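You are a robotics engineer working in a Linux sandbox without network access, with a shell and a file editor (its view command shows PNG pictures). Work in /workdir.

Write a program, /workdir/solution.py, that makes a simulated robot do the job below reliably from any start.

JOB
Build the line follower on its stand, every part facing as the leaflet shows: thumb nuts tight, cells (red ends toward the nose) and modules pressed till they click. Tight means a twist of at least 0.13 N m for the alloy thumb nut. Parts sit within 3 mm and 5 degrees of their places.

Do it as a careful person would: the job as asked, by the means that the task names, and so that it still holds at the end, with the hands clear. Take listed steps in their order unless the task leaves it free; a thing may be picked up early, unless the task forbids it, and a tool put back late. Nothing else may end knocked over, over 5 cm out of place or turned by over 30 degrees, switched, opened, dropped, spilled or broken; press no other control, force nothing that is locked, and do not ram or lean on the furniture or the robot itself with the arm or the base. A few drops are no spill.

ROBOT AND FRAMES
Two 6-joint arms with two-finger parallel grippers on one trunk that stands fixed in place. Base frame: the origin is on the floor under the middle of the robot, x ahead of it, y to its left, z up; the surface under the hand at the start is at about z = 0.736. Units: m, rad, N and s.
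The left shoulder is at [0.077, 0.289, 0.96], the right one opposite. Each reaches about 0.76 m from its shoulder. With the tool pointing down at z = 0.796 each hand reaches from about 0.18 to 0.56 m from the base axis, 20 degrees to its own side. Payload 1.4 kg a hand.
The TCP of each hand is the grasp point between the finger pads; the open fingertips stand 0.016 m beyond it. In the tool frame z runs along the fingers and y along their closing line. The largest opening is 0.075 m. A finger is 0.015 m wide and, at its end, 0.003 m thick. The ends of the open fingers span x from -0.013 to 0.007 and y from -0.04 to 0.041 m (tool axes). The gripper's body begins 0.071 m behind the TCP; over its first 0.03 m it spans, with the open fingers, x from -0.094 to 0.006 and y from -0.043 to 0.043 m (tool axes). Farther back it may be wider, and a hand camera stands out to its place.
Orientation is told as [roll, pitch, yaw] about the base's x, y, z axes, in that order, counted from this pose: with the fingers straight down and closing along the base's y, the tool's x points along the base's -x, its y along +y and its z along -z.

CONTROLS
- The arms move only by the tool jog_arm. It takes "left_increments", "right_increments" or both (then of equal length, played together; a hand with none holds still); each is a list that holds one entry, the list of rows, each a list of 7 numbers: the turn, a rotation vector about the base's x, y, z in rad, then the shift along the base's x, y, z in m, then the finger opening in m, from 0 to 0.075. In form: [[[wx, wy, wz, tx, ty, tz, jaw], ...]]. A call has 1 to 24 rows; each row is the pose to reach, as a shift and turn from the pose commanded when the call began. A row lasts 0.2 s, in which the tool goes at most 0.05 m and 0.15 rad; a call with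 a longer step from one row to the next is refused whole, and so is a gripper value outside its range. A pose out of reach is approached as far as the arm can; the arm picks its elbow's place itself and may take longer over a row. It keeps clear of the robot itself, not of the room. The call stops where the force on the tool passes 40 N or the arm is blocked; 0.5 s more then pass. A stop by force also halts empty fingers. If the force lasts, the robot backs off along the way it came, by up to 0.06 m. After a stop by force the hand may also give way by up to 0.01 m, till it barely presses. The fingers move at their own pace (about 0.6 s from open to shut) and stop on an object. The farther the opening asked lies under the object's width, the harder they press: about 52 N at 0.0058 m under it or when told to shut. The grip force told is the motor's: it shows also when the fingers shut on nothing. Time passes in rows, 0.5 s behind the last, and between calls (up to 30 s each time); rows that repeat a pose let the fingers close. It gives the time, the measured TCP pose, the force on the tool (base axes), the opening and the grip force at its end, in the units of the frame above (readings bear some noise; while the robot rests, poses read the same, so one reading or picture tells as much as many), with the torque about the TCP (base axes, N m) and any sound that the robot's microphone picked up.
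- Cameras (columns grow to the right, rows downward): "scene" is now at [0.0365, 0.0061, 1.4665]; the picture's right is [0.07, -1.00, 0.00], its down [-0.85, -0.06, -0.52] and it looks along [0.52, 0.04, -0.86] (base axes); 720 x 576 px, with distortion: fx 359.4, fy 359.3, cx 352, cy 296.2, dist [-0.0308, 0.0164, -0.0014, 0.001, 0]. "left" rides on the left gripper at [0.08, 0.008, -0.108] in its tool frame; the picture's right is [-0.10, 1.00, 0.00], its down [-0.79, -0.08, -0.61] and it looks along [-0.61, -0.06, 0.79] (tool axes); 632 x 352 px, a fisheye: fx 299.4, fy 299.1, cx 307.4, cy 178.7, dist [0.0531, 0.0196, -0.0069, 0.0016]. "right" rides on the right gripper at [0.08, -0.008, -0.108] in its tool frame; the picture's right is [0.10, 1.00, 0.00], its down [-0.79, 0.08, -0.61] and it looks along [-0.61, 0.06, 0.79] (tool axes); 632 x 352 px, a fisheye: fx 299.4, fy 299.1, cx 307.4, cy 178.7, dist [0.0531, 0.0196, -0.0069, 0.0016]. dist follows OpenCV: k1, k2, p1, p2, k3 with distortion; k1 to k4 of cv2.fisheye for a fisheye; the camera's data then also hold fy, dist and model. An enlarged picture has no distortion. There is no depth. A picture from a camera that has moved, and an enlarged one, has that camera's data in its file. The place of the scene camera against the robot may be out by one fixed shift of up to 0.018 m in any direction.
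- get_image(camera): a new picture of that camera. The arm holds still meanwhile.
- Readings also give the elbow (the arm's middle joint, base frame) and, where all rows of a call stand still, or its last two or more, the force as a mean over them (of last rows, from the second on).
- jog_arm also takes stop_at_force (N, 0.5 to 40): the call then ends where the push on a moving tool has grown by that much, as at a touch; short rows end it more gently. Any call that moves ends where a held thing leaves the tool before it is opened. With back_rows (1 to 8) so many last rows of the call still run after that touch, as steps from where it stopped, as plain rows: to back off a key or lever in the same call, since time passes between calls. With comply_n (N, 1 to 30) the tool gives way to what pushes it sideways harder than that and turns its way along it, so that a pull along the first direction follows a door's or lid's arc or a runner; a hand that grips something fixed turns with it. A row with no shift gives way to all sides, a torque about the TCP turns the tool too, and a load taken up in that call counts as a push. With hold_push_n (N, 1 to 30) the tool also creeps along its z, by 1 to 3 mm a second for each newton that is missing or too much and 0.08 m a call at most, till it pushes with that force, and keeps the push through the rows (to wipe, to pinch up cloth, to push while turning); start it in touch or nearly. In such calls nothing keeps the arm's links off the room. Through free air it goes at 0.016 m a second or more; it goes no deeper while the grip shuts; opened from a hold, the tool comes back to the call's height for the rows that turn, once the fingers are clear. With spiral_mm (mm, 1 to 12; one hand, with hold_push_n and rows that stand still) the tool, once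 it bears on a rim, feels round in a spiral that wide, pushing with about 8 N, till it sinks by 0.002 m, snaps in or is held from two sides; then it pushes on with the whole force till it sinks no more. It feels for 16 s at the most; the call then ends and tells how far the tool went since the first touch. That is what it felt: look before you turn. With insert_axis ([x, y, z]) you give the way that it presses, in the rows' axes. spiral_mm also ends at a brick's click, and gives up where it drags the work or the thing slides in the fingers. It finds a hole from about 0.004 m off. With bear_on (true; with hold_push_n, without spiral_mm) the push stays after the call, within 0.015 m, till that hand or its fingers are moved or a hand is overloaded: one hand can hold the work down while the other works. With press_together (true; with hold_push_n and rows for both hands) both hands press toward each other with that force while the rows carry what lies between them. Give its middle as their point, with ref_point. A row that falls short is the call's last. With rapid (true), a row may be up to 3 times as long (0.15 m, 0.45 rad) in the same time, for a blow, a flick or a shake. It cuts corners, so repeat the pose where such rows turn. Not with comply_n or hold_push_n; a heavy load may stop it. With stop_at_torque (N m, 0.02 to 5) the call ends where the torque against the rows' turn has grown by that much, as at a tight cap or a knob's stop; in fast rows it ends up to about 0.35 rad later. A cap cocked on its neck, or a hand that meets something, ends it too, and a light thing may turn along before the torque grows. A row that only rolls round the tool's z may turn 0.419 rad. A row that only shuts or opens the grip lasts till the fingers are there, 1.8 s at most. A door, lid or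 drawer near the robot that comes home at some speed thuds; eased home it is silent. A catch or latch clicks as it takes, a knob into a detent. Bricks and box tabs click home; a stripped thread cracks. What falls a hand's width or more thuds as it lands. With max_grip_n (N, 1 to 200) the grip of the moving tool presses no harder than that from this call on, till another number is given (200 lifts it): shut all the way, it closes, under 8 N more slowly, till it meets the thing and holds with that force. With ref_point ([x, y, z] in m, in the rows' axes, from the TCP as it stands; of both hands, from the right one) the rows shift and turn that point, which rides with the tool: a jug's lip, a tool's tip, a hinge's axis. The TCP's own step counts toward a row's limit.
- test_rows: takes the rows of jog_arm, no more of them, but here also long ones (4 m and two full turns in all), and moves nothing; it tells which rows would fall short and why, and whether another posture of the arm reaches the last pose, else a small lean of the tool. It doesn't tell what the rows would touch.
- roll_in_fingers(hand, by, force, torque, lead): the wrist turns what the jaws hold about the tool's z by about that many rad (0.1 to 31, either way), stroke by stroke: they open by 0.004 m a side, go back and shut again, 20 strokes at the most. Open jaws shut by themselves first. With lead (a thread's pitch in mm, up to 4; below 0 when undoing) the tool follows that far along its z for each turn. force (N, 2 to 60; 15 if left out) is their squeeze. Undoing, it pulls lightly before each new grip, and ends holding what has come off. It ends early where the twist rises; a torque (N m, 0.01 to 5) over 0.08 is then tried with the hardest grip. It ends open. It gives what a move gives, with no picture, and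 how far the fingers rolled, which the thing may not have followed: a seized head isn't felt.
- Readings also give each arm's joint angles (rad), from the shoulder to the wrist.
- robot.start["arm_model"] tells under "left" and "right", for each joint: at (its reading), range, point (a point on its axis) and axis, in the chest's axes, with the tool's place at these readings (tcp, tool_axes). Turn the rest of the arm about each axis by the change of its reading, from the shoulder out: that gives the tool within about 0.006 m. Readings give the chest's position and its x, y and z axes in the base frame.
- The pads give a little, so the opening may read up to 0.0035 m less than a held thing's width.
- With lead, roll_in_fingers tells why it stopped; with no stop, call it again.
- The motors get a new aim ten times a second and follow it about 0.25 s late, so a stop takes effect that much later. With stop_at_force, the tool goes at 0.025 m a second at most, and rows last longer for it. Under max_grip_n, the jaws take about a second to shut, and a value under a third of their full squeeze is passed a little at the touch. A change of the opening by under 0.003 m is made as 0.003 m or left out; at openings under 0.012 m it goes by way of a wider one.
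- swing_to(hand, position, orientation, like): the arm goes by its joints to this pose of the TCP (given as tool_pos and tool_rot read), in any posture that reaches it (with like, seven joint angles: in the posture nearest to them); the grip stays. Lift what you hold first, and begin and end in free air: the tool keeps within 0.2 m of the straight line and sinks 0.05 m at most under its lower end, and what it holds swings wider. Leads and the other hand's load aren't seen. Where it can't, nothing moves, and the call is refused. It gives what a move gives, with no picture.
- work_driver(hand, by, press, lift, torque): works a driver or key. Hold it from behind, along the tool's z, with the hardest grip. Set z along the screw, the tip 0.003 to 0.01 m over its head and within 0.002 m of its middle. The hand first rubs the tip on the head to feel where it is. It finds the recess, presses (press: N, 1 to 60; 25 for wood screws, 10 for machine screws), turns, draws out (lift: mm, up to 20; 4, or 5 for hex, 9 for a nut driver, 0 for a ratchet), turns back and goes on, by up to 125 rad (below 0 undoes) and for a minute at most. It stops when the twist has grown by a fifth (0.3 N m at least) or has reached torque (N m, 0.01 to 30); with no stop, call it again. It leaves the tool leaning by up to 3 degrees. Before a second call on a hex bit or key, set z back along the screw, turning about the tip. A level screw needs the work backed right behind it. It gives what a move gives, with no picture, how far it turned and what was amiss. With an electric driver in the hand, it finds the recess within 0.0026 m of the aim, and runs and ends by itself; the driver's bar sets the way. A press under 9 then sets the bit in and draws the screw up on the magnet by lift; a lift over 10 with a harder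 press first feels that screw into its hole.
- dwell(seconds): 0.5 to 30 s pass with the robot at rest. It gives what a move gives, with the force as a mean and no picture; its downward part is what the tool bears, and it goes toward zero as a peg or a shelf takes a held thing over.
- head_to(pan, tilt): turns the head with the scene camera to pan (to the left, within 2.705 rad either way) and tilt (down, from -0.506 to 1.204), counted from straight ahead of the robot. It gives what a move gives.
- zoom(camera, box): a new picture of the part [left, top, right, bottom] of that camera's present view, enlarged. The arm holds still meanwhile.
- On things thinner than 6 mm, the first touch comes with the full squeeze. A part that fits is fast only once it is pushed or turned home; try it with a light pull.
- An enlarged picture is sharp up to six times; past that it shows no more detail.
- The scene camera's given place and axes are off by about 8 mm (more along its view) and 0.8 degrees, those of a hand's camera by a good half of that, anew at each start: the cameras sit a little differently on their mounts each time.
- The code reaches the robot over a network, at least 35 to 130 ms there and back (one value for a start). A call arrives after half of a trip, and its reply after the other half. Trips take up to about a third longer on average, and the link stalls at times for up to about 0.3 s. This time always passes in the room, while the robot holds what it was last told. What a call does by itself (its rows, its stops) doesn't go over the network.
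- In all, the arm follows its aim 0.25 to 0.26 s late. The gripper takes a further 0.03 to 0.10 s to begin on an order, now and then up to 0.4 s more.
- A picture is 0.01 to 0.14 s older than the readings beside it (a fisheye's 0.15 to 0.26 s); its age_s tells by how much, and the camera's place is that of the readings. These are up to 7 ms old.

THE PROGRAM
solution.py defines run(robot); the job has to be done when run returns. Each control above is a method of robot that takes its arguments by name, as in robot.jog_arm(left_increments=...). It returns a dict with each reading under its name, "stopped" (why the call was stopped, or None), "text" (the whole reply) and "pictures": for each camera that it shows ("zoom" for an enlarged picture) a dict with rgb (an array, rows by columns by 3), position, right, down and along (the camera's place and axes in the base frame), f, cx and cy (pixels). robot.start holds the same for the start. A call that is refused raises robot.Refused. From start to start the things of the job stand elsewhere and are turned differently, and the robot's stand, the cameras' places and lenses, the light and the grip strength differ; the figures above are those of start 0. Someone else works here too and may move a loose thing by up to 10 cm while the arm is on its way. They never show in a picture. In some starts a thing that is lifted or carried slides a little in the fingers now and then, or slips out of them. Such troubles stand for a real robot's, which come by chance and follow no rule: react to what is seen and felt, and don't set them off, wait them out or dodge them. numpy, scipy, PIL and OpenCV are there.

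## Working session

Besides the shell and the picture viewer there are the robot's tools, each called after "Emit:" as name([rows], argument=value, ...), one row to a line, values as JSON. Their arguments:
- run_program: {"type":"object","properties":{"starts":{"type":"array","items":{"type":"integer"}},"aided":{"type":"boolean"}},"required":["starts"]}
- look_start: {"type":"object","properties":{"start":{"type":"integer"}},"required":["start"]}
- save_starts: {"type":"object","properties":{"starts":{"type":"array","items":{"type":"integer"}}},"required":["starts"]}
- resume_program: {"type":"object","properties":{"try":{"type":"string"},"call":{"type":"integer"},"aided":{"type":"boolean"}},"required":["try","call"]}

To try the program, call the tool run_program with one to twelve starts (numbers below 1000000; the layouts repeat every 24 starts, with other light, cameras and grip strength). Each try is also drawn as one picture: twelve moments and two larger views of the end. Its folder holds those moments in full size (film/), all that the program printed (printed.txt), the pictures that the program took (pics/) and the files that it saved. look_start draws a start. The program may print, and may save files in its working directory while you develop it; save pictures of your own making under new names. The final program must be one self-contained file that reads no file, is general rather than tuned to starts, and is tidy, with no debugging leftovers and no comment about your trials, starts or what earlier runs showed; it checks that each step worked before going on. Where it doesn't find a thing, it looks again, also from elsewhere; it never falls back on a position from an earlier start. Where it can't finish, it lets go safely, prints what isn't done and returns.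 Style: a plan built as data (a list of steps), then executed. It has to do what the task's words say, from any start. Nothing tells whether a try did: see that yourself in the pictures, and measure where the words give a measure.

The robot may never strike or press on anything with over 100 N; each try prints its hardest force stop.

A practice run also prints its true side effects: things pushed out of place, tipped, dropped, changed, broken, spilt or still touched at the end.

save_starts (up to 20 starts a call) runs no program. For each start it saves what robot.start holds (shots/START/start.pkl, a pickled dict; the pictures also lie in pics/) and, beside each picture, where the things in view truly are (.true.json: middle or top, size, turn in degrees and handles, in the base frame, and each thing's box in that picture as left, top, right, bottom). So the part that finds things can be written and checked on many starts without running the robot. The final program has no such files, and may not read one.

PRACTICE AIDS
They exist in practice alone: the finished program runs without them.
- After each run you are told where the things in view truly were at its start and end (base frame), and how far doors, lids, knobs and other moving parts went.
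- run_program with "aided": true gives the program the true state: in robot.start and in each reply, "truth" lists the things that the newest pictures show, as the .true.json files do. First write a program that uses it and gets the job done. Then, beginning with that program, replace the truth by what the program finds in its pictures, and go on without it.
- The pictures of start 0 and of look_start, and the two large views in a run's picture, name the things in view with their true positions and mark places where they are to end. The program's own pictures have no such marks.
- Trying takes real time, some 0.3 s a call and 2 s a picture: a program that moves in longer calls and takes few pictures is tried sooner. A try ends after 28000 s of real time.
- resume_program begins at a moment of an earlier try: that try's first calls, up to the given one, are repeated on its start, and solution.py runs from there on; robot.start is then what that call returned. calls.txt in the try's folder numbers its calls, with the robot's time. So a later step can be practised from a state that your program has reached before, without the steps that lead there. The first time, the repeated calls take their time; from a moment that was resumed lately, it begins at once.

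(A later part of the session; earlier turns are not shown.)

Emit:
run_program(starts=[176,177,178,179,180,181,182,183])

```text
start 176: the program ran to its end; ended at 1827 s after 977 calls; force stops 0; side effects: none; picture: runs/070_start176/film.png
truly, at the start (base frame, m): drive unit middle [0.507, 0.421, 0.777], turned -84.0 degrees; drive unit middle [0.517, 0.321, 0.777], turned -84.0 degrees; clamp bar middle [0.461, 0.493, 0.76], turned -84.0 degrees; upper deck middle [0.615, -0.159, 0.761], turned -84.0 degrees; lithium cell middle [0.426, 0.56, 0.742], turned -106.0 degrees; line sensor middle [0.491, -0.077, 0.752], turned 140.0 degrees; lithium cell middle [0.43, 0.304, 0.754], turned -84.0 degrees; line sensor middle [0.674, -0.166, 0.752], turned -123.0 degrees; alloy thumb nut middle [0.61, 0.192, 0.751], turned -132.0 degrees; alloy thumb nut middle [0.422, 0.131, 0.751], turned 170.0 degrees; alloy thumb nut middle [0.431, -0.101, 0.751], turned -157.0 degrees; controller board middle [0.674, -0.346, 0.739], turned 136.0 degrees; driver module middle [0.518, -0.36, 0.739], turned -53.0 degrees; buzzer module middle [0.369, 0.043, 0.742], turned 178.0 degrees; range sensor middle [0.397, -0.228, 0.741], turned 162.0 degrees
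truly, at the end (base frame, m): drive unit middle [0.575, -0.005, 0.781], turned 96.0 degrees; drive unit middle [0.494, -0.014, 0.781], turned -84.0 degrees; clamp bar middle [0.534, -0.01, 0.796], turned -84.0 degrees; upper deck middle [0.524, 0.092, 0.803], turned -84.0 degrees; lithium cell middle [0.506, 0.09, 0.78], turned -84.0 degrees; line sensor middle [0.539, 0.22, 0.778], turned 97.0 degrees; lithium cell middle [0.54, 0.094, 0.78], turned -84.0 degrees; line sensor middle [0.481, 0.214, 0.778], turned 96.0 degrees; alloy thumb nut middle [0.529, 0.032, 0.808], turned 156.0 degrees; alloy thumb nut middle [0.517, 0.152, 0.808], turned 174.0 degrees; alloy thumb nut middle [0.534, -0.009, 0.805], turned -34.0 degrees; controller board middle [0.526, 0.063, 0.811], turned -84.0 degrees; driver module middle [0.523, 0.094, 0.813], turned -83.0 degrees; buzzer module middle [0.52, 0.123, 0.813], turned 95.0 degrees; range sensor middle [0.514, 0.181, 0.787], turned -84.0 degrees

start 177: the program ran to its end; ended at 1583 s after 793 calls; force stops 0; side effects: none; picture: runs/070_start177/film.png
truly, at the start (base frame, m): drive unit middle [0.533, 0.276, 0.791], turned -90.0 degrees; drive unit middle [0.534, 0.176, 0.791], turned -90.0 degrees; clamp bar middle [0.495, 0.352, 0.774], turned -90.0 degrees; upper deck middle [0.584, -0.312, 0.775], turned -90.0 degrees; lithium cell middle [0.528, 0.426, 0.756], turned 21.0 degrees; line sensor middle [0.618, -0.117, 0.766], turned -115.0 degrees; lithium cell middle [0.633, 0.167, 0.768], turned -56.0 degrees; line sensor middle [0.636, -0.432, 0.766], turned -151.0 degrees; alloy thumb nut middle [0.562, -0.2, 0.765], turned 126.0 degrees; alloy thumb nut middle [0.406, -0.236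, 0.765], turned -30.0 degrees; alloy thumb nut middle [0.329, -0.041, 0.753], turned 143.0 degrees; controller board middle [0.42, -0.457, 0.766], turned -178.0 degrees; driver module middle [0.396, -0.147, 0.768], turned -122.0 degrees; buzzer module middle [0.651, -0.341, 0.768], turned 133.0 degrees; range sensor middle [0.382, -0.301, 0.764], turned -180.0 degrees; robot chassis middle [0.518, -0.042, 0.796], turned -90.0 degrees
truly, at the end (base frame, m): drive unit middle [0.477, -0.156, 0.795], turned -89.0 degrees; drive unit middle [0.559, -0.155, 0.795], turned 90.0 degrees; clamp bar middle [0.518, -0.155, 0.81], turned 90.0 degrees; upper deck middle [0.518, -0.054, 0.817], turned -90.0 degrees; lithium cell middle [0.535, -0.053, 0.794], turned -90.0 degrees; line sensor middle [0.546, 0.073, 0.792], turned -90.0 degrees; lithium cell middle [0.5, -0.053, 0.794], turned -90.0 degrees; line sensor middle [0.488, 0.073, 0.792], turned 90.0 degrees; alloy thumb nut middle [0.518, -0.113, 0.822], turned 70.0 degrees; alloy thumb nut middle [0.517, 0.007, 0.822], turned 122.0 degrees; alloy thumb nut middle [0.518, -0.155, 0.819], turned 120.0 degrees; controller board middle [0.517, -0.083, 0.825], turned -89.0 degrees; driver module middle [0.518, -0.052, 0.827], turned -90.0 degrees; buzzer module middle [0.518, -0.023, 0.827], turned -90.0 degrees; range sensor middle [0.517, 0.037, 0.801], turned -89.0 degrees

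start 178: the program ran to its end; ended at 1441 s after 786 calls; force stops 0; side effects: none; picture: runs/070_start178/film.png
truly, at the start (base frame, m): drive unit middle [0.466, 0.317, 0.791], turned -80.0 degrees; drive unit middle [0.483, 0.219, 0.791], turned -80.0 degrees; clamp bar middle [0.415, 0.386, 0.774], turned -80.0 degrees; upper deck middle [0.614, -0.254, 0.775], turned -80.0 degrees; lithium cell middle [0.335, 0.424, 0.764], turned 118.0 degrees; line sensor middle [0.622, -0.088, 0.766], turned -166.0 degrees; lithium cell middle [0.391, 0.139, 0.768], turned -73.0 degrees; line sensor middle [0.634, -0.387, 0.766], turned -73.0 degrees; alloy thumb nut middle [0.476, -0.202, 0.765], turned 177.0 degrees; alloy thumb nut middle [0.293, -0.031, 0.753], turned 128.0 degrees; alloy thumb nut middle [0.398, -0.051, 0.765], turned -153.0 degrees; controller board middle [0.394, -0.157, 0.763], turned 102.0 degrees; driver module middle [0.389, -0.277, 0.756], turned -24.0 degrees; buzzer module middle [0.679, -0.231, 0.768], turned 148.0 degrees; range sensor middle [0.582, -0.441, 0.755], turned 101.0 degrees; robot chassis middle [0.503, 0.002, 0.796], turned -80.0 degrees
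truly, at the end (base frame, m): drive unit middle [0.564, -0.104, 0.795], turned 100.0 degrees; drive unit middle [0.483, -0.118, 0.795], turned -80.0 degrees; clamp bar middle [0.523, -0.111, 0.81], turned -80.0 degrees; upper deck middle [0.506, -0.01, 0.817], turned -79.0 degrees; lithium cell middle [0.488, -0.013, 0.794], turned -80.0 degrees; line sensor middle [0.512, 0.119, 0.792], turned -79.0 degrees; lithium cell middle [0.523, -0.007, 0.794], turned -80.0 degrees; line sensor middle [0.455, 0.109, 0.792], turned -80.0 degrees; alloy thumb nut middle [0.516, -0.069, 0.822], turned -70.0 degrees; alloy thumb nut middle [0.495, 0.049, 0.822], turned -60.0 degrees; alloy thumb nut middle [0.524, -0.111, 0.819], turned 131.0 degrees; controller board middle [0.51, -0.038, 0.825], turned -79.0 degrees; driver module middle [0.505, -0.008, 0.827], turned -79.0 degrees; buzzer module middle [0.5, 0.021, 0.827], turned 100.0 degrees; range sensor middle [0.49, 0.078, 0.801], turned -80.0 degrees

start 179: the program ran to its end; ended at 1389 s after 678 calls; force stops 0; side effects: none; picture: runs/070_start179/film.png
truly, at the start (base frame, m): drive unit middle [0.643, 0.293, 0.792], turned -101.0 degrees; drive unit middle [0.624, 0.195, 0.792], turned -101.0 degrees; clamp bar middle [0.621, 0.376, 0.775], turned -101.0 degrees; upper deck middle [0.576, -0.293, 0.776], turned -101.0 degrees; lithium cell middle [0.469, 0.245, 0.765], turned 180.0 degrees; line sensor middle [0.631, -0.162, 0.767], turned -106.0 degrees; lithium cell middle [0.535, 0.204, 0.769], turned -101.0 degrees; line sensor middle [0.399, -0.116, 0.755], turned 143.0 degrees; alloy thumb nut middle [0.487, 0.039, 0.766], turned -165.0 degrees; alloy thumb nut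 middle [0.449, -0.018, 0.766], turned -130.0 degrees; alloy thumb nut middle [0.252, -0.238, 0.754], turned 53.0 degrees; controller board middle [0.424, -0.47, 0.755], turned 103.0 degrees; driver module middle [0.481, -0.253, 0.769], turned -53.0 degrees; buzzer module middle [0.535, -0.472, 0.757], turned -93.0 degrees; range sensor middle [0.367, -0.217, 0.756], turned 24.0 degrees; robot chassis middle [0.565, -0.015, 0.797], turned -101.0 degrees
truly, at the end (base frame, m): drive unit middle [0.582, -0.135, 0.796], turned 78.0 degrees; drive unit middle [0.503, -0.119, 0.796], turned -101.0 degrees; clamp bar middle [0.542, -0.127, 0.811], turned -101.0 degrees; upper deck middle [0.645, -0.036, 0.764], turned -105.0 degrees; lithium cell middle [0.579, -0.03, 0.795], turned -101.0 degrees; line sensor middle [0.357, 0.008, 0.755], turned -41.0 degrees; lithium cell middle [0.545, -0.023, 0.795], turned -101.0 degrees; line sensor middle [0.399, -0.116, 0.755], turned 143.0 degrees; alloy thumb nut middle [0.488, 0.039, 0.766], turned -165.0 degrees; alloy thumb nut middle [0.449, -0.018, 0.766], turned -130.0 degrees; alloy thumb nut middle [0.542, -0.127, 0.82], turned -11.0 degrees; controller board middle [0.424, -0.47, 0.755], turned 103.0 degrees; driver module middle [0.481, -0.253, 0.769], turned -53.0 degrees; buzzer module middle [0.535, -0.472, 0.757], turned -93.0 degrees; range sensor middle [0.367, -0.217, 0.756], turned 24.0 degrees
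Stopped because the deck is no longer where it was. Not done: upper deck, front nut on the deck, rear nut on the deck, buzzer, driver, controller, range sensor, far line sensor, near line sensor.

start 180: the program ran to its end; ended at 1354 s after 742 calls; force stops 0; side effects: none; picture: runs/070_start180/film.png
truly, at the start (base frame, m): drive unit middle [0.47, 0.47, 0.778], turned -82.0 degrees; drive unit middle [0.484, 0.371, 0.778], turned -82.0 degrees; clamp bar middle [0.422, 0.541, 0.761], turned -82.0 degrees; upper deck middle [0.598, -0.106, 0.762], turned -82.0 degrees; lithium cell middle [0.395, 0.635, 0.743], turned 73.0 degrees; line sensor middle [0.446, -0.031, 0.753], turned -82.0 degrees; lithium cell middle [0.587, 0.363, 0.755], turned 76.0 degrees; line sensor middle [0.651, -0.199, 0.753], turned -152.0 degrees; alloy thumb nut middle [0.594, 0.145, 0.752], turned -96.0 degrees; alloy thumb nut middle [0.513, -0.158, 0.752], turned -167.0 degrees; alloy thumb nut middle [0.367, -0.098, 0.74], turned -113.0 degrees; controller board middle [0.412, -0.262, 0.749], turned -88.0 degrees; driver module middle [0.569, -0.238, 0.755], turned -52.0 degrees; buzzer module middle [0.556, -0.177, 0.755], turned -75.0 degrees; range sensor middle [0.483, -0.277, 0.754], turned -78.0 degrees; robot chassis middle [0.496, 0.154, 0.783], turned -82.0 degrees
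truly, at the end (base frame, m): drive unit middle [0.552, 0.047, 0.782], turned 98.0 degrees; drive unit middle [0.471, 0.035, 0.782], turned -82.0 degrees; clamp bar middle [0.511, 0.041, 0.797], turned -80.0 degrees; upper deck middle [0.497, 0.141, 0.804], turned -82.0 degrees; lithium cell middle [0.515, 0.144, 0.781], turned -82.0 degrees; line sensor middle [0.509, 0.271, 0.78], turned -82.0 degrees; lithium cell middle [0.48, 0.14, 0.781], turned -82.0 degrees; line sensor middle [0.451, 0.263, 0.78], turned 98.0 degrees; alloy thumb nut middle [0.489, 0.201, 0.809], turned -158.0 degrees; alloy thumb nut middle [0.506, 0.082, 0.809], turned -126.0 degrees; alloy thumb nut middle [0.511, 0.041, 0.806], turned -97.0 degrees; controller board middle [0.5, 0.112, 0.812], turned -82.0 degrees; driver module middle [0.497, 0.143, 0.814], turned -82.0 degrees; buzzer module middle [0.493, 0.172, 0.815], turned 98.0 degrees; range sensor middle [0.485, 0.231, 0.788], turned -83.0 degrees

start 181: the program ran to its end; ended at 1522 s after 828 calls; force stops 0; side effects: none; picture: runs/070_start181/film.png
truly, at the start (base frame, m): drive unit middle [0.625, 0.2, 0.79], turned -101.0 degrees; drive unit middle [0.605, 0.102, 0.79], turned -101.0 degrees; clamp bar middle [0.603, 0.283, 0.773], turned -101.0 degrees; upper deck middle [0.555, -0.385, 0.774], turned -101.0 degrees; lithium cell middle [0.437, -0.033, 0.767], turned -89.0 degrees; line sensor middle [0.434, -0.283, 0.765], turned 94.0 degrees; lithium cell middle [0.512, 0.088, 0.767], turned 65.0 degrees; line sensor middle [0.359, -0.152, 0.753], turned 131.0 degrees; alloy thumb nut middle [0.566, -0.287, 0.764], turned 103.0 degrees; alloy thumb nut middle [0.475, -0.408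, 0.764], turned 96.0 degrees; alloy thumb nut middle [0.387, -0.556, 0.752], turned -94.0 degrees; controller board middle [0.507, -0.573, 0.752], turned -89.0 degrees; driver module middle [0.317, -0.515, 0.755], turned -116.0 degrees; buzzer module middle [0.368, -0.363, 0.767], turned 140.0 degrees; range sensor middle [0.337, -0.266, 0.754], turned 88.0 degrees; robot chassis middle [0.545, -0.107, 0.795], turned -101.0 degrees
truly, at the end (base frame, m): drive unit middle [0.564, -0.226, 0.794], turned 79.0 degrees; drive unit middle [0.484, -0.211, 0.794], turned -101.0 degrees; clamp bar middle [0.523, -0.219, 0.809], turned -102.0 degrees; upper deck middle [0.542, -0.119, 0.816], turned -101.0 degrees; lithium cell middle [0.56, -0.122, 0.793], turned -101.0 degrees; line sensor middle [0.595, -0.001, 0.791], turned 79.0 degrees; lithium cell middle [0.526, -0.115, 0.793], turned -101.0 degrees; line sensor middle [0.538, 0.011, 0.791], turned -101.0 degrees; alloy thumb nut middle [0.531, -0.178, 0.821], turned -98.0 degrees; alloy thumb nut middle [0.523, -0.219, 0.818], turned -67.0 degrees; alloy thumb nut middle [0.554, -0.06, 0.821], turned -81.0 degrees; controller board middle [0.536, -0.147, 0.824], turned -102.0 degrees; driver module middle [0.543, -0.117, 0.826], turned -101.0 degrees; buzzer module middle [0.548, -0.089, 0.827], turned 79.0 degrees; range sensor middle [0.56, -0.03, 0.8], turned -100.0 degrees

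start 182: the program ran to its end; ended at 1393 s after 692 calls; force stops 0; side effects: none; picture: runs/070_start182/film.png
truly, at the start (base frame, m): drive unit middle [0.53, 0.259, 0.783], turned -92.0 degrees; drive unit middle [0.526, 0.159, 0.783], turned -92.0 degrees; clamp bar middle [0.495, 0.337, 0.765], turned -92.0 degrees; upper deck middle [0.555, -0.331, 0.767], turned -92.0 degrees; lithium cell middle [0.611, 0.275, 0.759], turned 99.0 degrees; line sensor middle [0.614, -0.244, 0.757], turned 73.0 degrees; lithium cell middle [0.437, 0.154, 0.759], turned -92.0 degrees; line sensor middle [0.396, -0.292, 0.757], turned 2.0 degrees; alloy thumb nut middle [0.407, -0.125, 0.756], turned -168.0 degrees; alloy thumb nut middle [0.324, -0.164, 0.744], turned -118.0 degrees; alloy thumb nut middle [0.64, -0.312, 0.756], turned 157.0 degrees; controller board middle [0.408, -0.48, 0.757], turned 136.0 degrees; driver module middle [0.491, -0.466, 0.759], turned -48.0 degrees; buzzer module middle [0.335, -0.313, 0.747], turned -156.0 degrees; range sensor middle [0.547, -0.506, 0.751], turned -90.0 degrees; robot chassis middle [0.5, -0.057, 0.787], turned -92.0 degrees
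truly, at the end (base frame, m): drive unit middle [0.536, -0.173, 0.787], turned 88.0 degrees; drive unit middle [0.455, -0.169, 0.786], turned -92.0 degrees; clamp bar middle [0.495, -0.171, 0.802], turned 87.0 degrees; upper deck middle [0.499, -0.069, 0.809], turned -92.0 degrees; lithium cell middle [0.482, -0.068, 0.785], turned -92.0 degrees; line sensor middle [0.475, 0.058, 0.784], turned 88.0 degrees; lithium cell middle [0.517, -0.069, 0.785], turned -92.0 degrees; line sensor middle [0.533, 0.056, 0.784], turned 88.0 degrees; alloy thumb nut middle [0.501, -0.009, 0.813], turned -166.0 degrees; alloy thumb nut middle [0.496, -0.171, 0.811], turned 86.0 degrees; alloy thumb nut middle [0.497, -0.129, 0.813], turned 104.0 degrees; controller board middle [0.498, -0.098, 0.817], turned -92.0 degrees; driver module middle [0.499, -0.067, 0.819], turned -92.0 degrees; buzzer module middle [0.5, -0.038, 0.819], turned -92.0 degrees; range sensor middle [0.502, 0.021, 0.792], turned -92.0 degrees

start 183: the program ran to its end; ended at 1545 s after 795 calls; force stops 0; side effects: none; picture: runs/070_start183/film.png
truly, at the start (base frame, m): drive unit middle [0.491, 0.499, 0.782], turned -78.0 degrees; drive unit middle [0.511, 0.401, 0.782], turned -78.0 degrees; clamp bar middle [0.439, 0.567, 0.765], turned -79.0 degrees; upper deck middle [0.654, -0.068, 0.766], turned -79.0 degrees; lithium cell middle [0.357, 0.483, 0.759], turned -9.0 degrees; line sensor middle [0.535, 0.001, 0.757], turned -174.0 degrees; lithium cell middle [0.426, 0.376, 0.759], turned -79.0 degrees; line sensor middle [0.482, -0.147, 0.757], turned -15.0 degrees; alloy thumb nut middle [0.635, 0.154, 0.756], turned -15.0 degrees; alloy thumb nut middle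 [0.374, -0.043, 0.744], turned -6.0 degrees; alloy thumb nut middle [0.496, -0.276, 0.746], turned -7.0 degrees; controller board middle [0.632, -0.287, 0.745], turned -133.0 degrees; driver module middle [0.697, -0.238, 0.747], turned 9.0 degrees; buzzer module middle [0.743, -0.08, 0.759], turned -48.0 degrees; range sensor middle [0.431, -0.01, 0.751], turned -170.0 degrees; robot chassis middle [0.537, 0.185, 0.787], turned -79.0 degrees
truly, at the end (base frame, m): drive unit middle [0.599, 0.081, 0.786], turned 101.0 degrees; drive unit middle [0.519, 0.065, 0.786], turned -79.0 degrees; clamp bar middle [0.559, 0.074, 0.801], turned -79.0 degrees; upper deck middle [0.539, 0.174, 0.808], turned -79.0 degrees; lithium cell middle [0.522, 0.17, 0.785], turned -78.0 degrees; line sensor middle [0.542, 0.303, 0.783], turned 101.0 degrees; lithium cell middle [0.556, 0.177, 0.785], turned -79.0 degrees; line sensor middle [0.485, 0.291, 0.783], turned -80.0 degrees; alloy thumb nut middle [0.527, 0.232, 0.813], turned -8.0 degrees; alloy thumb nut middle [0.559, 0.073, 0.81], turned 0.0 degrees; alloy thumb nut middle [0.55, 0.115, 0.813], turned -52.0 degrees; controller board middle [0.544, 0.145, 0.816], turned -79.0 degrees; driver module middle [0.539, 0.176, 0.818], turned -79.0 degrees; buzzer module middle [0.533, 0.204, 0.818], turned -78.0 degrees; range sensor middle [0.521, 0.262, 0.792], turned -79.0 degrees
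```

View /workdir/runs/070_start179/film.png

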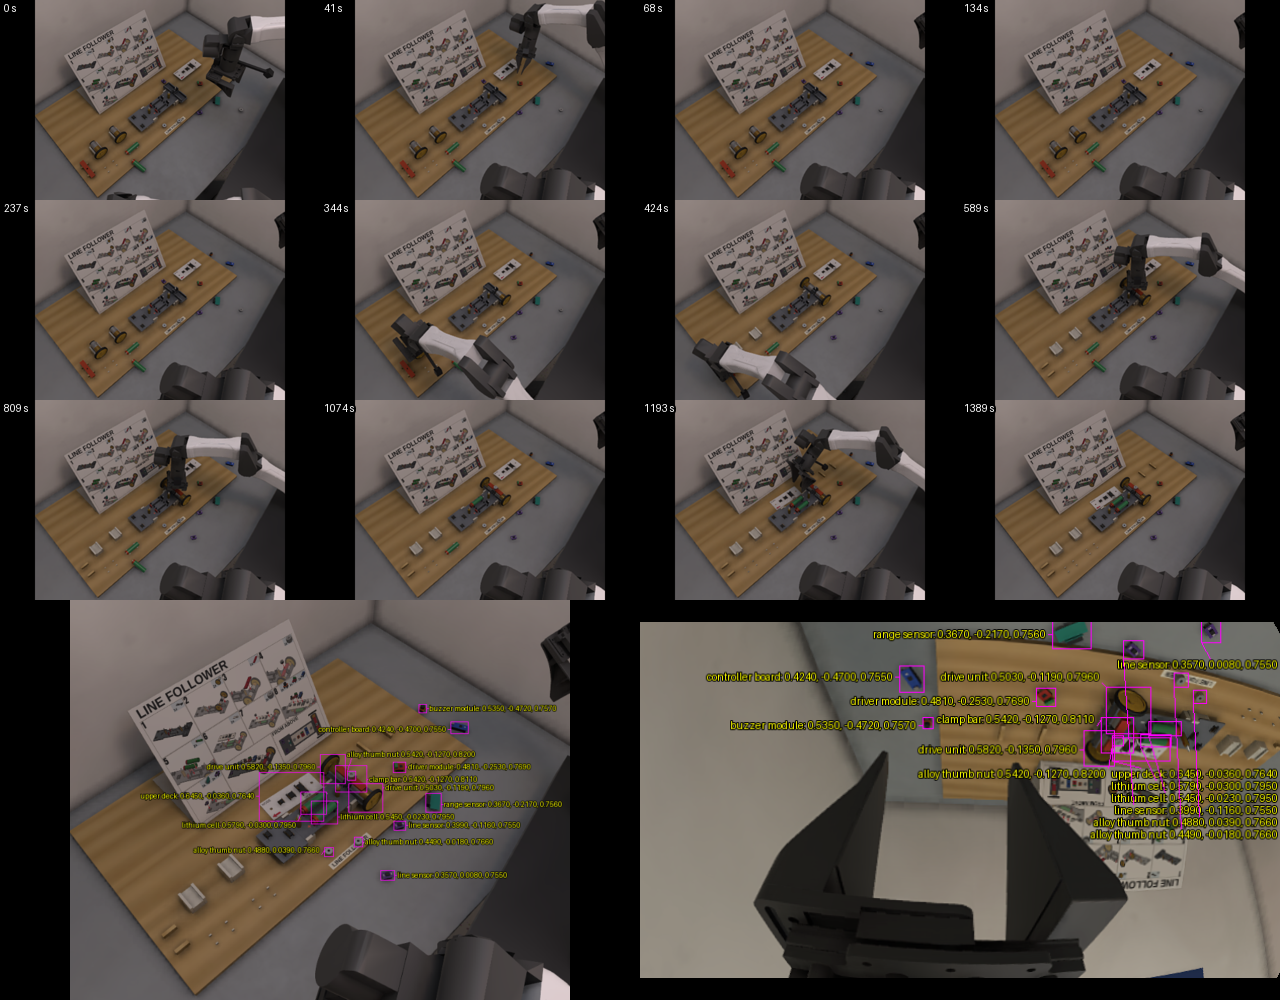

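```bash
cd /workdir; cat dev/bycall.py; ls runs/070_start179; ls runs/070_start179/pics | wc -l; head -5 runs/070_start179/calls.txt; awk 'NR>300' runs/070_start179/calls.txt | cut -c1-100 | grep -v "zoom" | head -150
```

```text
import sys,cv2,numpy as np,glob
run=sys.argv[1]; size=int(sys.argv[2]); ims=[]
calls=[int(l.split()[0]) for l in open(f'/workdir/runs/{run}/calls.txt') if 'zoom' in l]
pics=sorted(glob.glob(f'/workdir/runs/{run}/pics/*_zoom.png'),key=lambda f:int(f.split('/')[-1].split('_')[0]))
assert len(calls)==len(pics),(len(calls),len(pics))
want=set()
for a in sys.argv[3:]:
    lo,_,hi=a.partition('-');want|=set(range(int(lo),int(hi or lo)+1))
for n,f in zip(calls,pics):
    if n in want:
        im=cv2.imread(f); im=np.clip(im*(110/(im.mean()+5)),0,255).astype(np.uint8)
        im=cv2.resize(im,(size,size),interpolation=cv2.INTER_AREA); cv2.putText(im,str(n),(3,14),0,.5,(0,255,255),1); ims.append(im)
per=max(1,1600//size)
while len(ims)%per and len(ims)>per: ims.append(np.zeros_like(ims[0]))
cv2.imwrite('/workdir/pics/m1.png',np.vstack([np.hstack(ims[i:i+per]) for i in range(0,len(ims),per)]))
calls.txt
film
film.png
pics
printed.txt
solution.py
448
1 0.1 s zoom
2 3.0 s zoom
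3 4.1 s jog_arm
4 4.5 s zoom
5 5.1 s zoom
301 647.1 s swing_to
302 649.8 s jog_arm
303 651.2 s jog_arm
304 652.4 s jog_arm
305 654.1 s jog_arm
306 655.1 s jog_arm
307 658.2 s jog_arm
308 659.3 s jog_arm
309 664.8 s jog_arm
310 666.2 s jog_arm
311 669.8 s jog_arm
312 670.9 s jog_arm
313 678.3 s jog_arm
314 679.7 s jog_arm
315 682.3 s jog_arm
316 683.7 s jog_arm
317 684.9 s jog_arm
318 686.0 s jog_arm
319 687.0 s jog_arm
320 689.0 s jog_arm
321 690.4 s jog_arm
322 691.6 s jog_arm
323 692.8 s jog_arm
324 693.7 s jog_arm
325 696.7 s jog_arm
326 697.9 s jog_arm
327 699.1 s jog_arm
328 704.5 s jog_arm
329 705.6 s jog_arm
330 706.4 s swing_to
331 708.8 s jog_arm
332 710.2 s jog_arm
333 711.4 s jog_arm
334 712.5 s jog_arm
335 713.5 s jog_arm
336 716.5 s jog_arm
337 723.5 s jog_arm
338 725.0 s jog_arm
339 725.8 s swing_to
340 728.4 s jog_arm
341 730.0 s jog_arm
342 731.4 s jog_arm
343 732.6 s jog_arm
344 733.6 s jog_arm
345 736.4 s jog_arm
346 737.6 s jog_arm
347 743.0 s jog_arm
348 744.4 s jog_arm
349 748.0 s jog_arm
350 749.2 s jog_arm
351 754.7 s jog_arm
352 756.0 s jog_arm
353 759.6 s jog_arm
354 760.8 s jog_arm
355 766.5 s jog_arm
356 767.9 s jog_arm
357 771.5 s jog_arm
358 772.6 s jog_arm
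359 778.0 s jog_arm
360 779.4 s jog_arm
361 783.0 s jog_arm
362 784.2 s jog_arm
363 791.2 s jog_arm
364 792.6 s jog_arm
365 796.2 s jog_arm
366 797.4 s jog_arm
367 802.9 s jog_arm
368 804.3 s jog_arm
369 807.9 s jog_arm
370 809.0 s jog_arm
371 814.8 s jog_arm
372 816.4 s jog_arm
373 819.8 s jog_arm
374 821.0 s jog_arm
375 823.4 s jog_arm
376 824.2 s swing_to
377 826.7 s jog_arm
378 828.2 s jog_arm
379 829.4 s jog_arm
380 830.7 s jog_arm
381 831.6 s jog_arm
382 833.6 s jog_arm
383 835.5 s jog_arm
384 837.0 s jog_arm
385 838.2 s jog_arm
386 839.2 s jog_arm
387 840.2 s jog_arm
388 841.6 s jog_arm
390 845.0 s jog_arm
394 850.2 s jog_arm
395 851.0 s swing_to
396 854.3 s jog_arm
399 857.5 s jog_arm
400 858.7 s jog_arm
401 859.9 s jog_arm
402 861.2 s jog_arm
404 865.5 s jog_arm
406 867.5 s jog_arm
408 869.3 s jog_arm
409 870.7 s jog_arm
411 875.1 s jog_arm
413 879.6 s jog_arm
415 881.4 s jog_arm
416 882.6 s jog_arm
418 884.4 s jog_arm
419 885.6 s jog_arm
420 887.0 s jog_arm
422 891.4 s jog_arm
424 895.8 s jog_arm
427 897.9 s jog_arm
428 899.1 s jog_arm
429 900.3 s jog_arm
430 901.5 s jog_arm
431 902.6 s jog_arm
432 903.8 s jog_arm
433 905.0 s jog_arm
434 906.2 s jog_arm
435 907.6 s jog_arm
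437 912.0 s jog_arm
439 916.4 s jog_arm
441 918.4 s jog_arm
442 919.6 s jog_arm
444 921.4 s jog_arm
445 922.5 s jog_arm
446 923.7 s jog_arm
447 924.9 s jog_arm
448 926.1 s jog_arm
449 927.3 s jog_arm
450 928.5 s jog_arm
451 929.6 s jog_arm
452 931.0 s jog_arm
454 935.4 s jog_arm
456 939.8 s jog_arm
458 941.6 s jog_arm
460 943.4 s jog_arm
461 944.6 s jog_arm
462 945.8 s jog_arm
463 947.0 s jog_arm
464 948.1 s jog_arm
465 949.4 s jog_arm
466 950.5 s jog_arm
467 951.7 s jog_arm
468 953.1 s jog_arm
470 957.5 s jog_arm
472 962.1 s jog_arm
474 963.9 s jog_arm
476 965.7 s jog_arm
477 966.9 s jog_arm
478 968.1 s jog_arm
479 969.3 s jog_arm
```

```bash
cd /workdir; awk '$2>1060' runs/070_start179/calls.txt | awk '{printf "%s:%s:%s ", $1,$2,substr($4,1,1)}'; python dev/bycall.py 070_start179 320 540-600
```

```text
521:1063.2:j 522:1067.0:j 523:1067.9:j 524:1069.3:j 525:1069.8:z 526:1074.3:j 527:1075.1:s 528:1078.5:j 529:1079.0:z 530:1079.1:z 531:1081.5:j 532:1082.7:j 533:1083.8:j 534:1085.2:j 535:1085.7:z 536:1088.4:j 537:1088.9:z 538:1090.9:j 539:1092.0:j 540:1093.2:j 541:1093.7:z 542:1095.2:j 543:1095.7:z 544:1097.0:j 545:1097.5:z 546:1098.9:j 547:1100.1:j 548:1101.2:j 549:1102.5:j 550:1103.8:j 551:1104.3:z 552:1108.3:j 553:1108.7:z 554:1110.3:j 555:1113.7:j 556:1117.4:j 557:1118.4:j 558:1119.8:j 559:1120.3:z 560:1127.2:j 561:1127.9:s 562:1131.3:j 563:1131.8:z 564:1132.1:z 565:1134.2:j 566:1135.3:j 567:1136.5:j 568:1137.7:j 569:1138.9:j 570:1140.3:j 571:1140.8:z 572:1143.9:j 573:1144.7:s 574:1147.0:j 575:1147.5:z 576:1147.9:z 577:1148.7:z 578:1171.3:j 579:1171.8:z 580:1172.2:z 581:1176.8:j 582:1178.0:j 583:1179.2:j 584:1180.4:j 585:1181.6:j 586:1182.8:j 587:1184.0:j 588:1186.0:j 589:1187.0:j 590:1188.2:j 591:1192.7:j 592:1193.2:z 593:1193.5:z 594:1198.1:z 595:1198.7:z 596:1207.3:z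 597:1211.9:z 598:1227.9:j 599:1228.4:z 600:1228.7:z 601:1229.4:z 602:1242.7:j 603:1243.1:z 604:1243.4:z 605:1246.4:z 606:1246.6:z 607:1252.8:j 608:1253.3:z 609:1253.6:z 610:1260.0:j 611:1260.5:z 612:1260.7:z 613:1261.2:z 614:1261.5:z 615:1265.2:j 616:1268.9:j 617:1269.4:z 618:1269.7:z 619:1276.2:j 620:1276.7:z 621:1276.9:z 622:1277.4:z 623:1277.7:z 624:1280.1:z 625:1282.7:z 626:1289.2:j 627:1289.6:z 628:1290.0:z 629:1296.5:j 630:1296.9:z 631:1297.2:z 632:1297.7:z 633:1298.0:z 634:1304.1:j 635:1304.6:z 636:1304.9:z 637:1311.6:j 638:1312.0:z 639:1312.3:z 640:1312.8:z 641:1313.1:z 642:1319.4:j 643:1319.8:z 644:1320.2:z 645:1327.0:j 646:1327.4:z 647:1327.7:z 648:1328.2:z 649:1328.6:z 650:1335.2:j 651:1335.6:z 652:1336.0:z 653:1342.5:j 654:1343.0:z 655:1343.2:z 656:1343.7:z 657:1344.0:z 658:1346.4:z 659:1352.4:j 660:1352.9:z 661:1353.3:z 662:1359.9:j 663:1360.3:z 664:1360.6:z 665:1361.1:z 666:1361.5:z 667:1368.6:j 668:1369.0:z 669:1369.4:z 670:1376.1:j 671:1376.6:z 672:1376.8:z 673:1377.3:z 674:1377.7:z 675:1380.4:z 676:1387.3:j 677:1388.1:s 678:1389.1:j 
```

View /workdir/pics/m1.png

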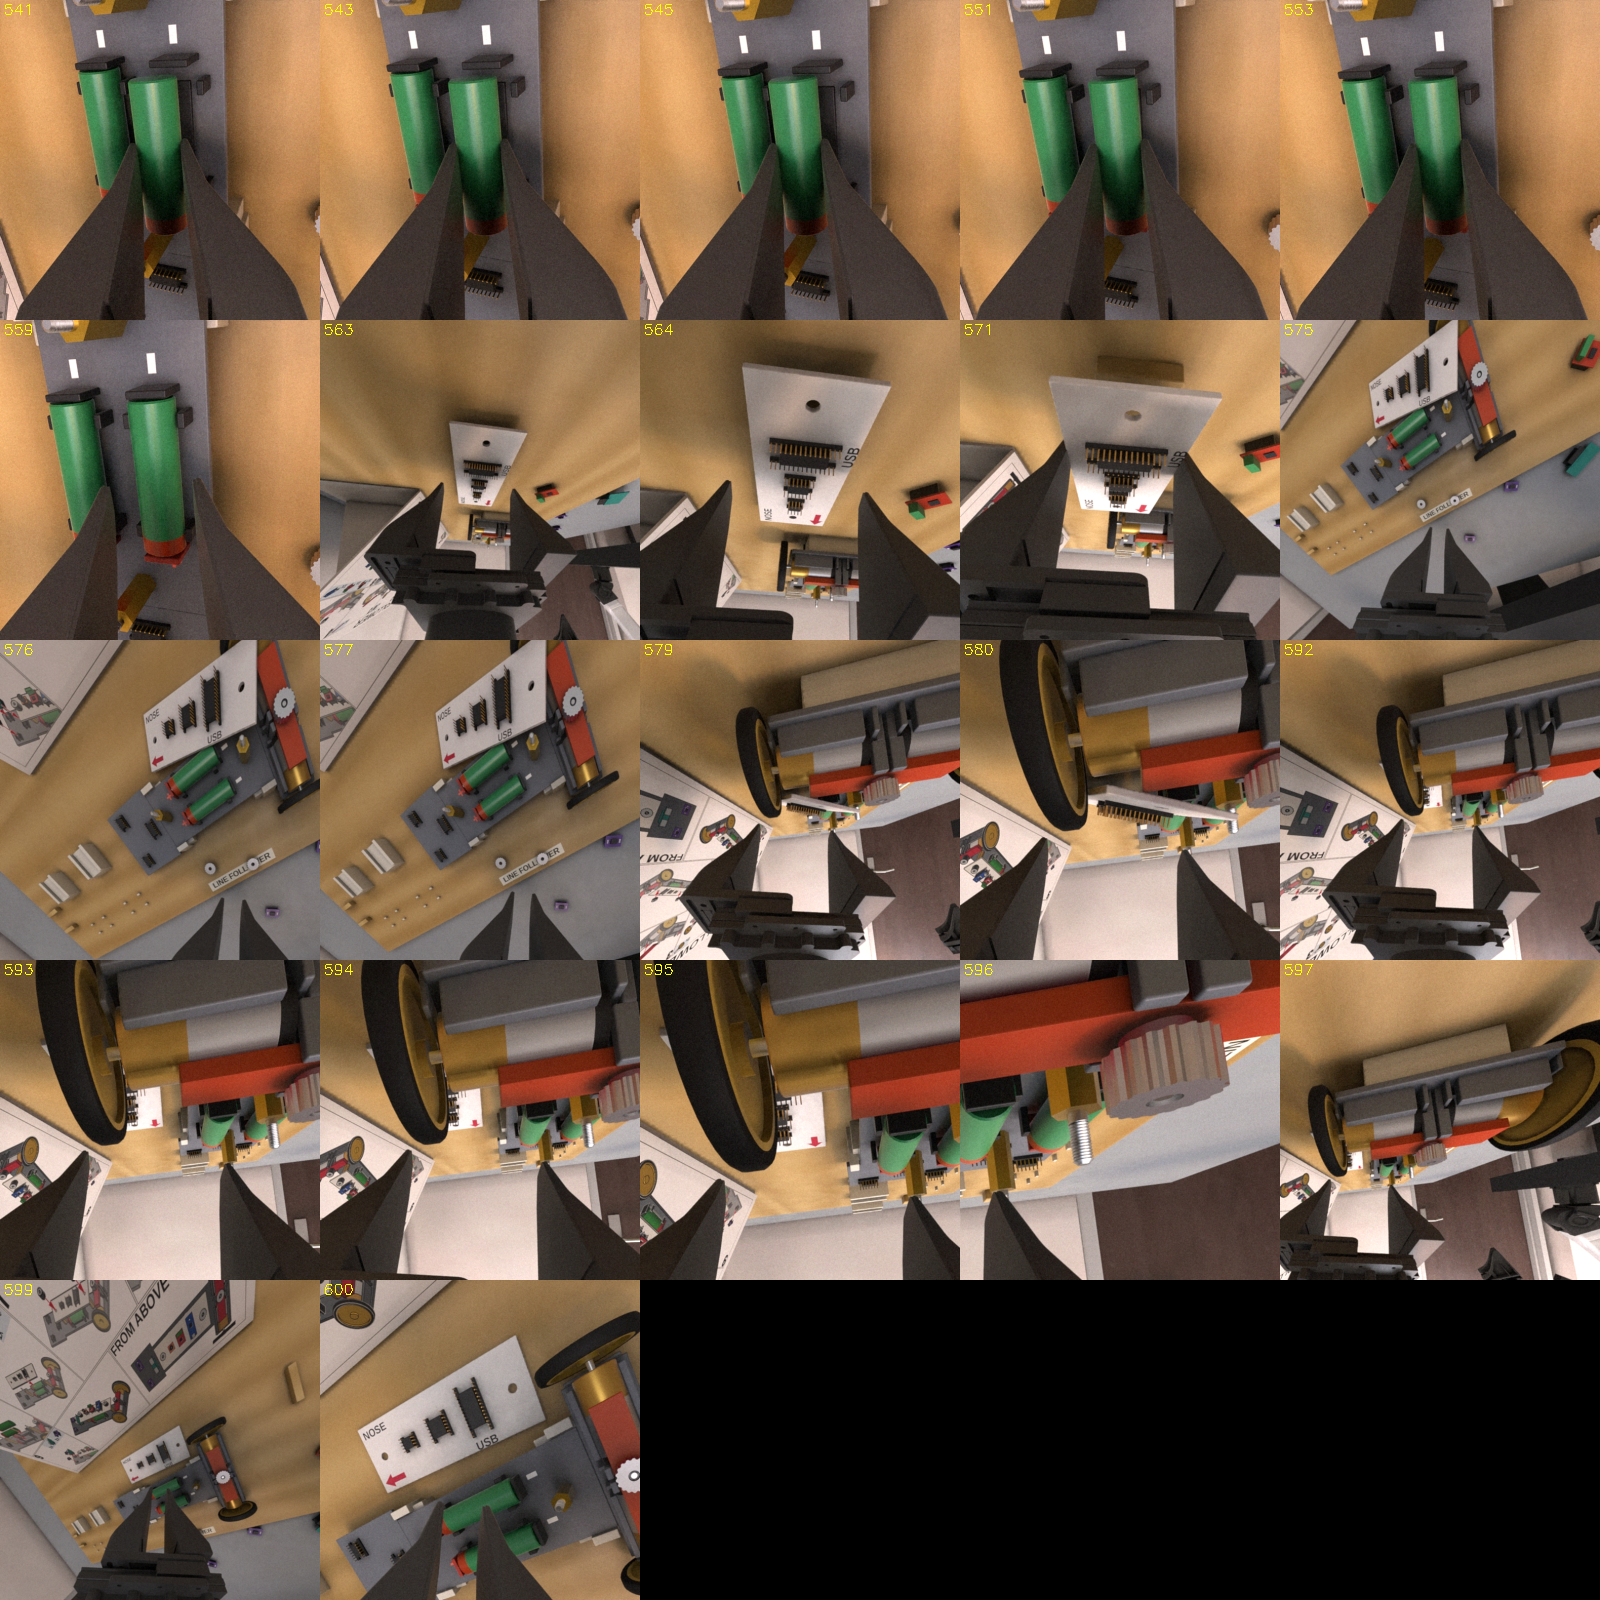

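```bash
cd /workdir; python dev/bycall.py 070_start179 320 601-640; cat dev/src/i_search.py
```

```text
# ----------------------------------------------------------------------------
# Searching for parts
# ----------------------------------------------------------------------------

SEARCH_GRID = np.mgrid[-0.58:0.585:0.01, -0.34:0.285:0.01, 0:0.005:0.01][..., 0].transpose(1, 2, 0)
SURVEY_DISTANCE = 0.29


def credible(found, view, known):
    """A nut has no telling colour, so it has to show its outline and must not be a known one seen again.

    Tipped over and seen from the side, it also has to show its flutes, as any two straight edges would fit it.
    The deck is not believed to be overturned, as its plain underside fits a picture of its top just as well.
    """
    if found.kind in MAIN_COLOURS:
        return found.kind != "deck" or found.pose[2, 2] > 0
    eye, axis = view.pose[:3, 3], found.pose[:3, 2]
    sight = unit(apply(found.pose, SOLIDS[found.kind].middle) - eye)
    again = any(part.kind == found.kind and norm(np.cross(sight, part.middle - eye)) < 0.009 for part in known)
    sidelong = abs(axis[2]) < 0.97 and abs(axis @ sight) < 0.75
    return found.match > 0.35 and not again and (not sidelong or fluting(view, found.pose) > 1.6)


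def study(shop, hand, place, kinds, width, part=None):
    """Take a close view of a place and tell what lies there; a known part is first tried where it should be."""
    view = hand.view(place, width)
    others = shop.landmarks(part) + [known.body for known in shop.parts if known is not part and not known.fitted
                                     and not known.on_rest] + hand.bodies()
    scale = max(2, round(view.f * MM / norm(place - view.pose[:3, 3])))
    novelty, terrain = Novelty(view, others, scale, 15), shop.support(part)
    expected = part and confirm(novelty, others, part.kind, part.pose, terrain)
    findings = [expected] if part else []
    if not (part and part.on_rest and expected.match > 0.48):
        findings += identify(novelty, others, place, kinds, terrain)
    findings = [found for found in findings if credible(found, view, set(shop.parts) - {part})]
    for found in findings[:2]:
        findings += [confirm(novelty, others, found.kind, pose, terrain) for pose in overturned(found.kind, found.pose)]
    certain = {found.kind for found in findings if found.sound and found.match > SURE}
    findings = [found for found in findings if found.sound or found.kind not in certain]
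    best = max(findings, key=lambda found: found.worth * (1.06 if found is expected else 1), default=None)
    say('study', place / MM, [(f.kind[:4], int(np.degrees(np.arccos(np.clip(f.pose[2, 2], -1, 1)))), int(max(f.evidence, -9999)), int(f.area), round(float(f.match), 2)) for f in ([best] + findings[:3] if best else [])])  #D
    snap('study', view, [(SOLIDS[best.kind], best.pose)] if best else others, others)  #D
    if not (best and best.sound):
        shop.hunches += [best] if best and best.kind in MAIN_COLOURS and min(best.match, best.shown) > 0.52 else []
        fair = part and best and expected.match > (0.38 if part.kind in MAIN_COLOURS else 0.48) and expected.shown > 0.4
        best = expected if fair and (expected.worth > 0.6 * best.worth or expected.match > 1.5 * best.match) else None
    if best is None:
        return None
    if best.kind == "buzzer":
        best.pose = turned_buzzer(view, best.pose, others, (part or best).pose)
    return best


def turned_buzzer(view, pose, others, earlier):
    """A buzzer looks alike after a quarter turn but for its strips; if they do not show, the earlier pose decides."""
    across, along = strip_gap(view, pose, others)
    say('strips', across, along)  #D
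    wrong = across > along + 0.06 if across else along < 0.04 if along else abs(pose[:3, 0] @ earlier[:3, 0]) < 0.7
    return pose @ frame(rot_z(np.pi / 2)) if wrong else pose


def take_stock(shop, hand, view):
    """Find lost parts where they last were or among what stands out in a wide view; gives the cells that it covers."""
    novelty = Novelty(view, shop.landmarks() + shop.clutter() + shop.room + hand.bodies(), 2, 8)

    def in_sight(points):
        x, y, z = np.moveaxis(apply(inverse(view.pose), points), -1, 0)
        return (np.abs(x) < 0.85 * z) & (y > -1.4 * z) & (np.linalg.norm(points - view.pose[:3, 3], axis=-1) < 0.42)

    strayed = [part for part in shop.lost if part.pose is not None]
    for part in strayed:
        if in_sight(part.middle):
            regain(shop, study(shop, hand, part.middle, [], part.solid.span + 0.06, part))
    for _, spot in novelty.spots({MAIN_COLOURS[part.kind] for part in strayed if part.kind in MAIN_COLOURS})[:16]:
        known = any(np.min(np.linalg.norm(apply(part.pose, outer_points(part.kind))[:, :2] - spot[:2], axis=1)) < 0.009
                    for part in shop.parts)
        if shop.lost and in_sight(spot) and not known:
            kinds = {part.kind for part in shop.lost + shop.parts if not (part.fitted or part.on_rest)}
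            regain(shop, study(shop, hand, spot, sorted(kinds), 0.1 if kinds <= set(LOOSE) else 0.2))
    for spot in novelty.glints()[:3]:
        fallen = [part for part in strayed if part in shop.lost and part.middle[2] > STRAY_HEIGHT]
        if in_sight(spot) and any(part.kind == "thumb nut" for part in fallen):
            regain(shop, study(shop, hand, spot, ["thumb nut"], 0.1))
    open_ground = cv2.erode((novelty.depth > 0.15).astype(np.uint8), np.ones((9, 9))) > 0
    pixels = view.project(SEARCH_GRID + [0, 0, 0.005])
    at = tuple(np.clip(pixels / 2, 0, np.array(novelty.shape[::-1]) - 1).astype(int).T[::-1].transpose(0, 2, 1))
    unhidden = np.linalg.norm(novelty.points[at] - SEARCH_GRID, axis=-1) < 0.03
    return view.inside(pixels, 10) & open_ground[at] & unhidden & in_sight(SEARCH_GRID)


def survey(shop, hand, q, point):
    hand.jaw = 0.015
    shop.travel(hand, q)
    view = shop.look(hand, point, 0.66)
    if not view.oriented and len(hand.calibration.sightings) < 3:
        return np.zeros(SEARCH_GRID.shape[:2], bool)
    return take_stock(shop, hand, view)


def search(shop, first_views=()):
    """Look, from ever new places, where lost parts are likeliest to be, until all are found.

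    In the end a fair sighting has to do for a sure one; every part is looked at again before it is gripped.
    """
    free = within_reach(SEARCH_GRID) & (shop.ground.height(SEARCH_GRID) < 0.01)
    x, y = SEARCH_GRID[..., 0], SEARCH_GRID[..., 1]
    hope = np.where((np.abs(x) < 0.51) & (y > -0.29) & (y < 0.18), 1.0, 0.15)
    for part in shop.lost:
        if part.pose is not None:
            hope += 20 * np.exp(-np.sum((SEARCH_GRID - part.middle)[..., :2] ** 2, axis=-1) / 0.11 ** 2)
    hope, cameras, shop.hunches = hope * free, [], []
    for hand, point in first_views:
        hope[survey(shop, hand, shop.viewpoint(point, SURVEY_DISTANCE, [hand])[1], point)] *= 0.05
    for turn in range(16):
        if not shop.lost:
            return
        point = SEARCH_GRID[np.unravel_index(np.argmax(cv2.GaussianBlur(hope, (0, 0), 5) * free), hope.shape)]
        hope *= 1 - 0.5 * np.exp(-np.sum((SEARCH_GRID - point) ** 2, axis=-1) / 0.06 ** 2)
        try:
            hand, q = shop.viewpoint(point, SURVEY_DISTANCE - 0.05 * (turn > 5), shop.hands, 0.4 * (turn > 5), cameras)
        except Trouble:
            continue
        hope[survey(shop, hand, q, point)] *= 0.05
        cameras = cameras[-3:] + [hand.camera[:3, 3]]
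    for hunch in sorted(shop.hunches, key=lambda hunch: -hunch.match):
        if any(part.kind == hunch.kind for part in shop.lost):
            regain(shop, hunch)


def lose(shop, part):
    if part in shop.parts:
        shop.parts.remove(part)
    shop.lost.append(Part(part.kind, part.pose))


def regain(shop, found):
    """A finding takes the place of a lost part of its kind, or else of one that was seen less surely.

    Only a part that has gone astray can lie on top of other things.
    """
    if found is None:
        return
    on_bench = apply(found.pose, SOLIDS[found.kind].corners)[:, 2].min() < 0.006
    missing = [part for part in shop.lost if part.kind == found.kind and (on_bench or part.pose is not None)]
    doubtful = [part for part in shop.parts if part.kind == found.kind and on_bench and part.match < found.match - 0.1]
    for stock, rivals in ((shop.lost, missing), (shop.parts, doubtful)):
        if rivals:
            stock.remove(min(rivals, key=lambda part: part.match))
            shop.parts.append(Part(found.kind, found.pose, match=found.match))
            return


def locate(shop, hand, part, guesses, seat=None):
    """Find a part on the chassis from guesses of its pose; tells whether it shows.

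    One view tells little of its distance, so if it seems to be below its seat, it is in truth that much nearer.
    """
    others = [known.body for known in shop.parts if known is not part] + shop.fixtures
    view = shop.look(hand, part.middle, max(0.13, part.solid.span + 0.04), part)
    others += hand.bodies(view.pose @ inverse(hand.mount))
    fits = [(fit_edges([view], [(part.solid, start)], others, part.middle, stiffness(1.5 * DEG, MM), (12, 6, 3),
                       spacing=4), start)
            for start in guesses]
    fit, start = max(fits, key=lambda item: item[0].match)
    say('  located', part.kind, fit.match, fmt(twist_of(fit.motion @ start @ inverse(guesses[0]), part.middle)))  #D
    snap('located', view, [(part.solid, fit.motion @ start)], others)  #D
    if fit.match > 0.4:
        part.pose = fit.motion @ start
        sight = part.middle - view.pose[:3, 3]
        sunk = 0.0 if seat is None else max(0.0, (apply(seat, part.solid.middle) - part.middle)[2])
        part.pose = shift(*sunk * sight / sight[2]) @ part.pose
    return fit.match > 0.4


def check_on(shop, hand, part):
    """Look at a part that a hand hovers over; it counts as lost if it is not there."""
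    wide = shop.look(hand, part.middle, 0.4)
    if part.on_chassis and locate(shop, hand, part, [part.pose]):
        return
    kinds = sorted({other.kind for other in [part, *shop.lost]})
    found = study(shop, hand, part.middle, kinds, max(0.11, part.solid.span + 0.05), part)
    if not found or found.kind != part.kind:
        lose(shop, part)
        take_stock(shop, hand, wide)
        raise Trouble(f"the {part.kind} is no longer where it was")
    part.pose, part.match = found.pose, 1.0
```

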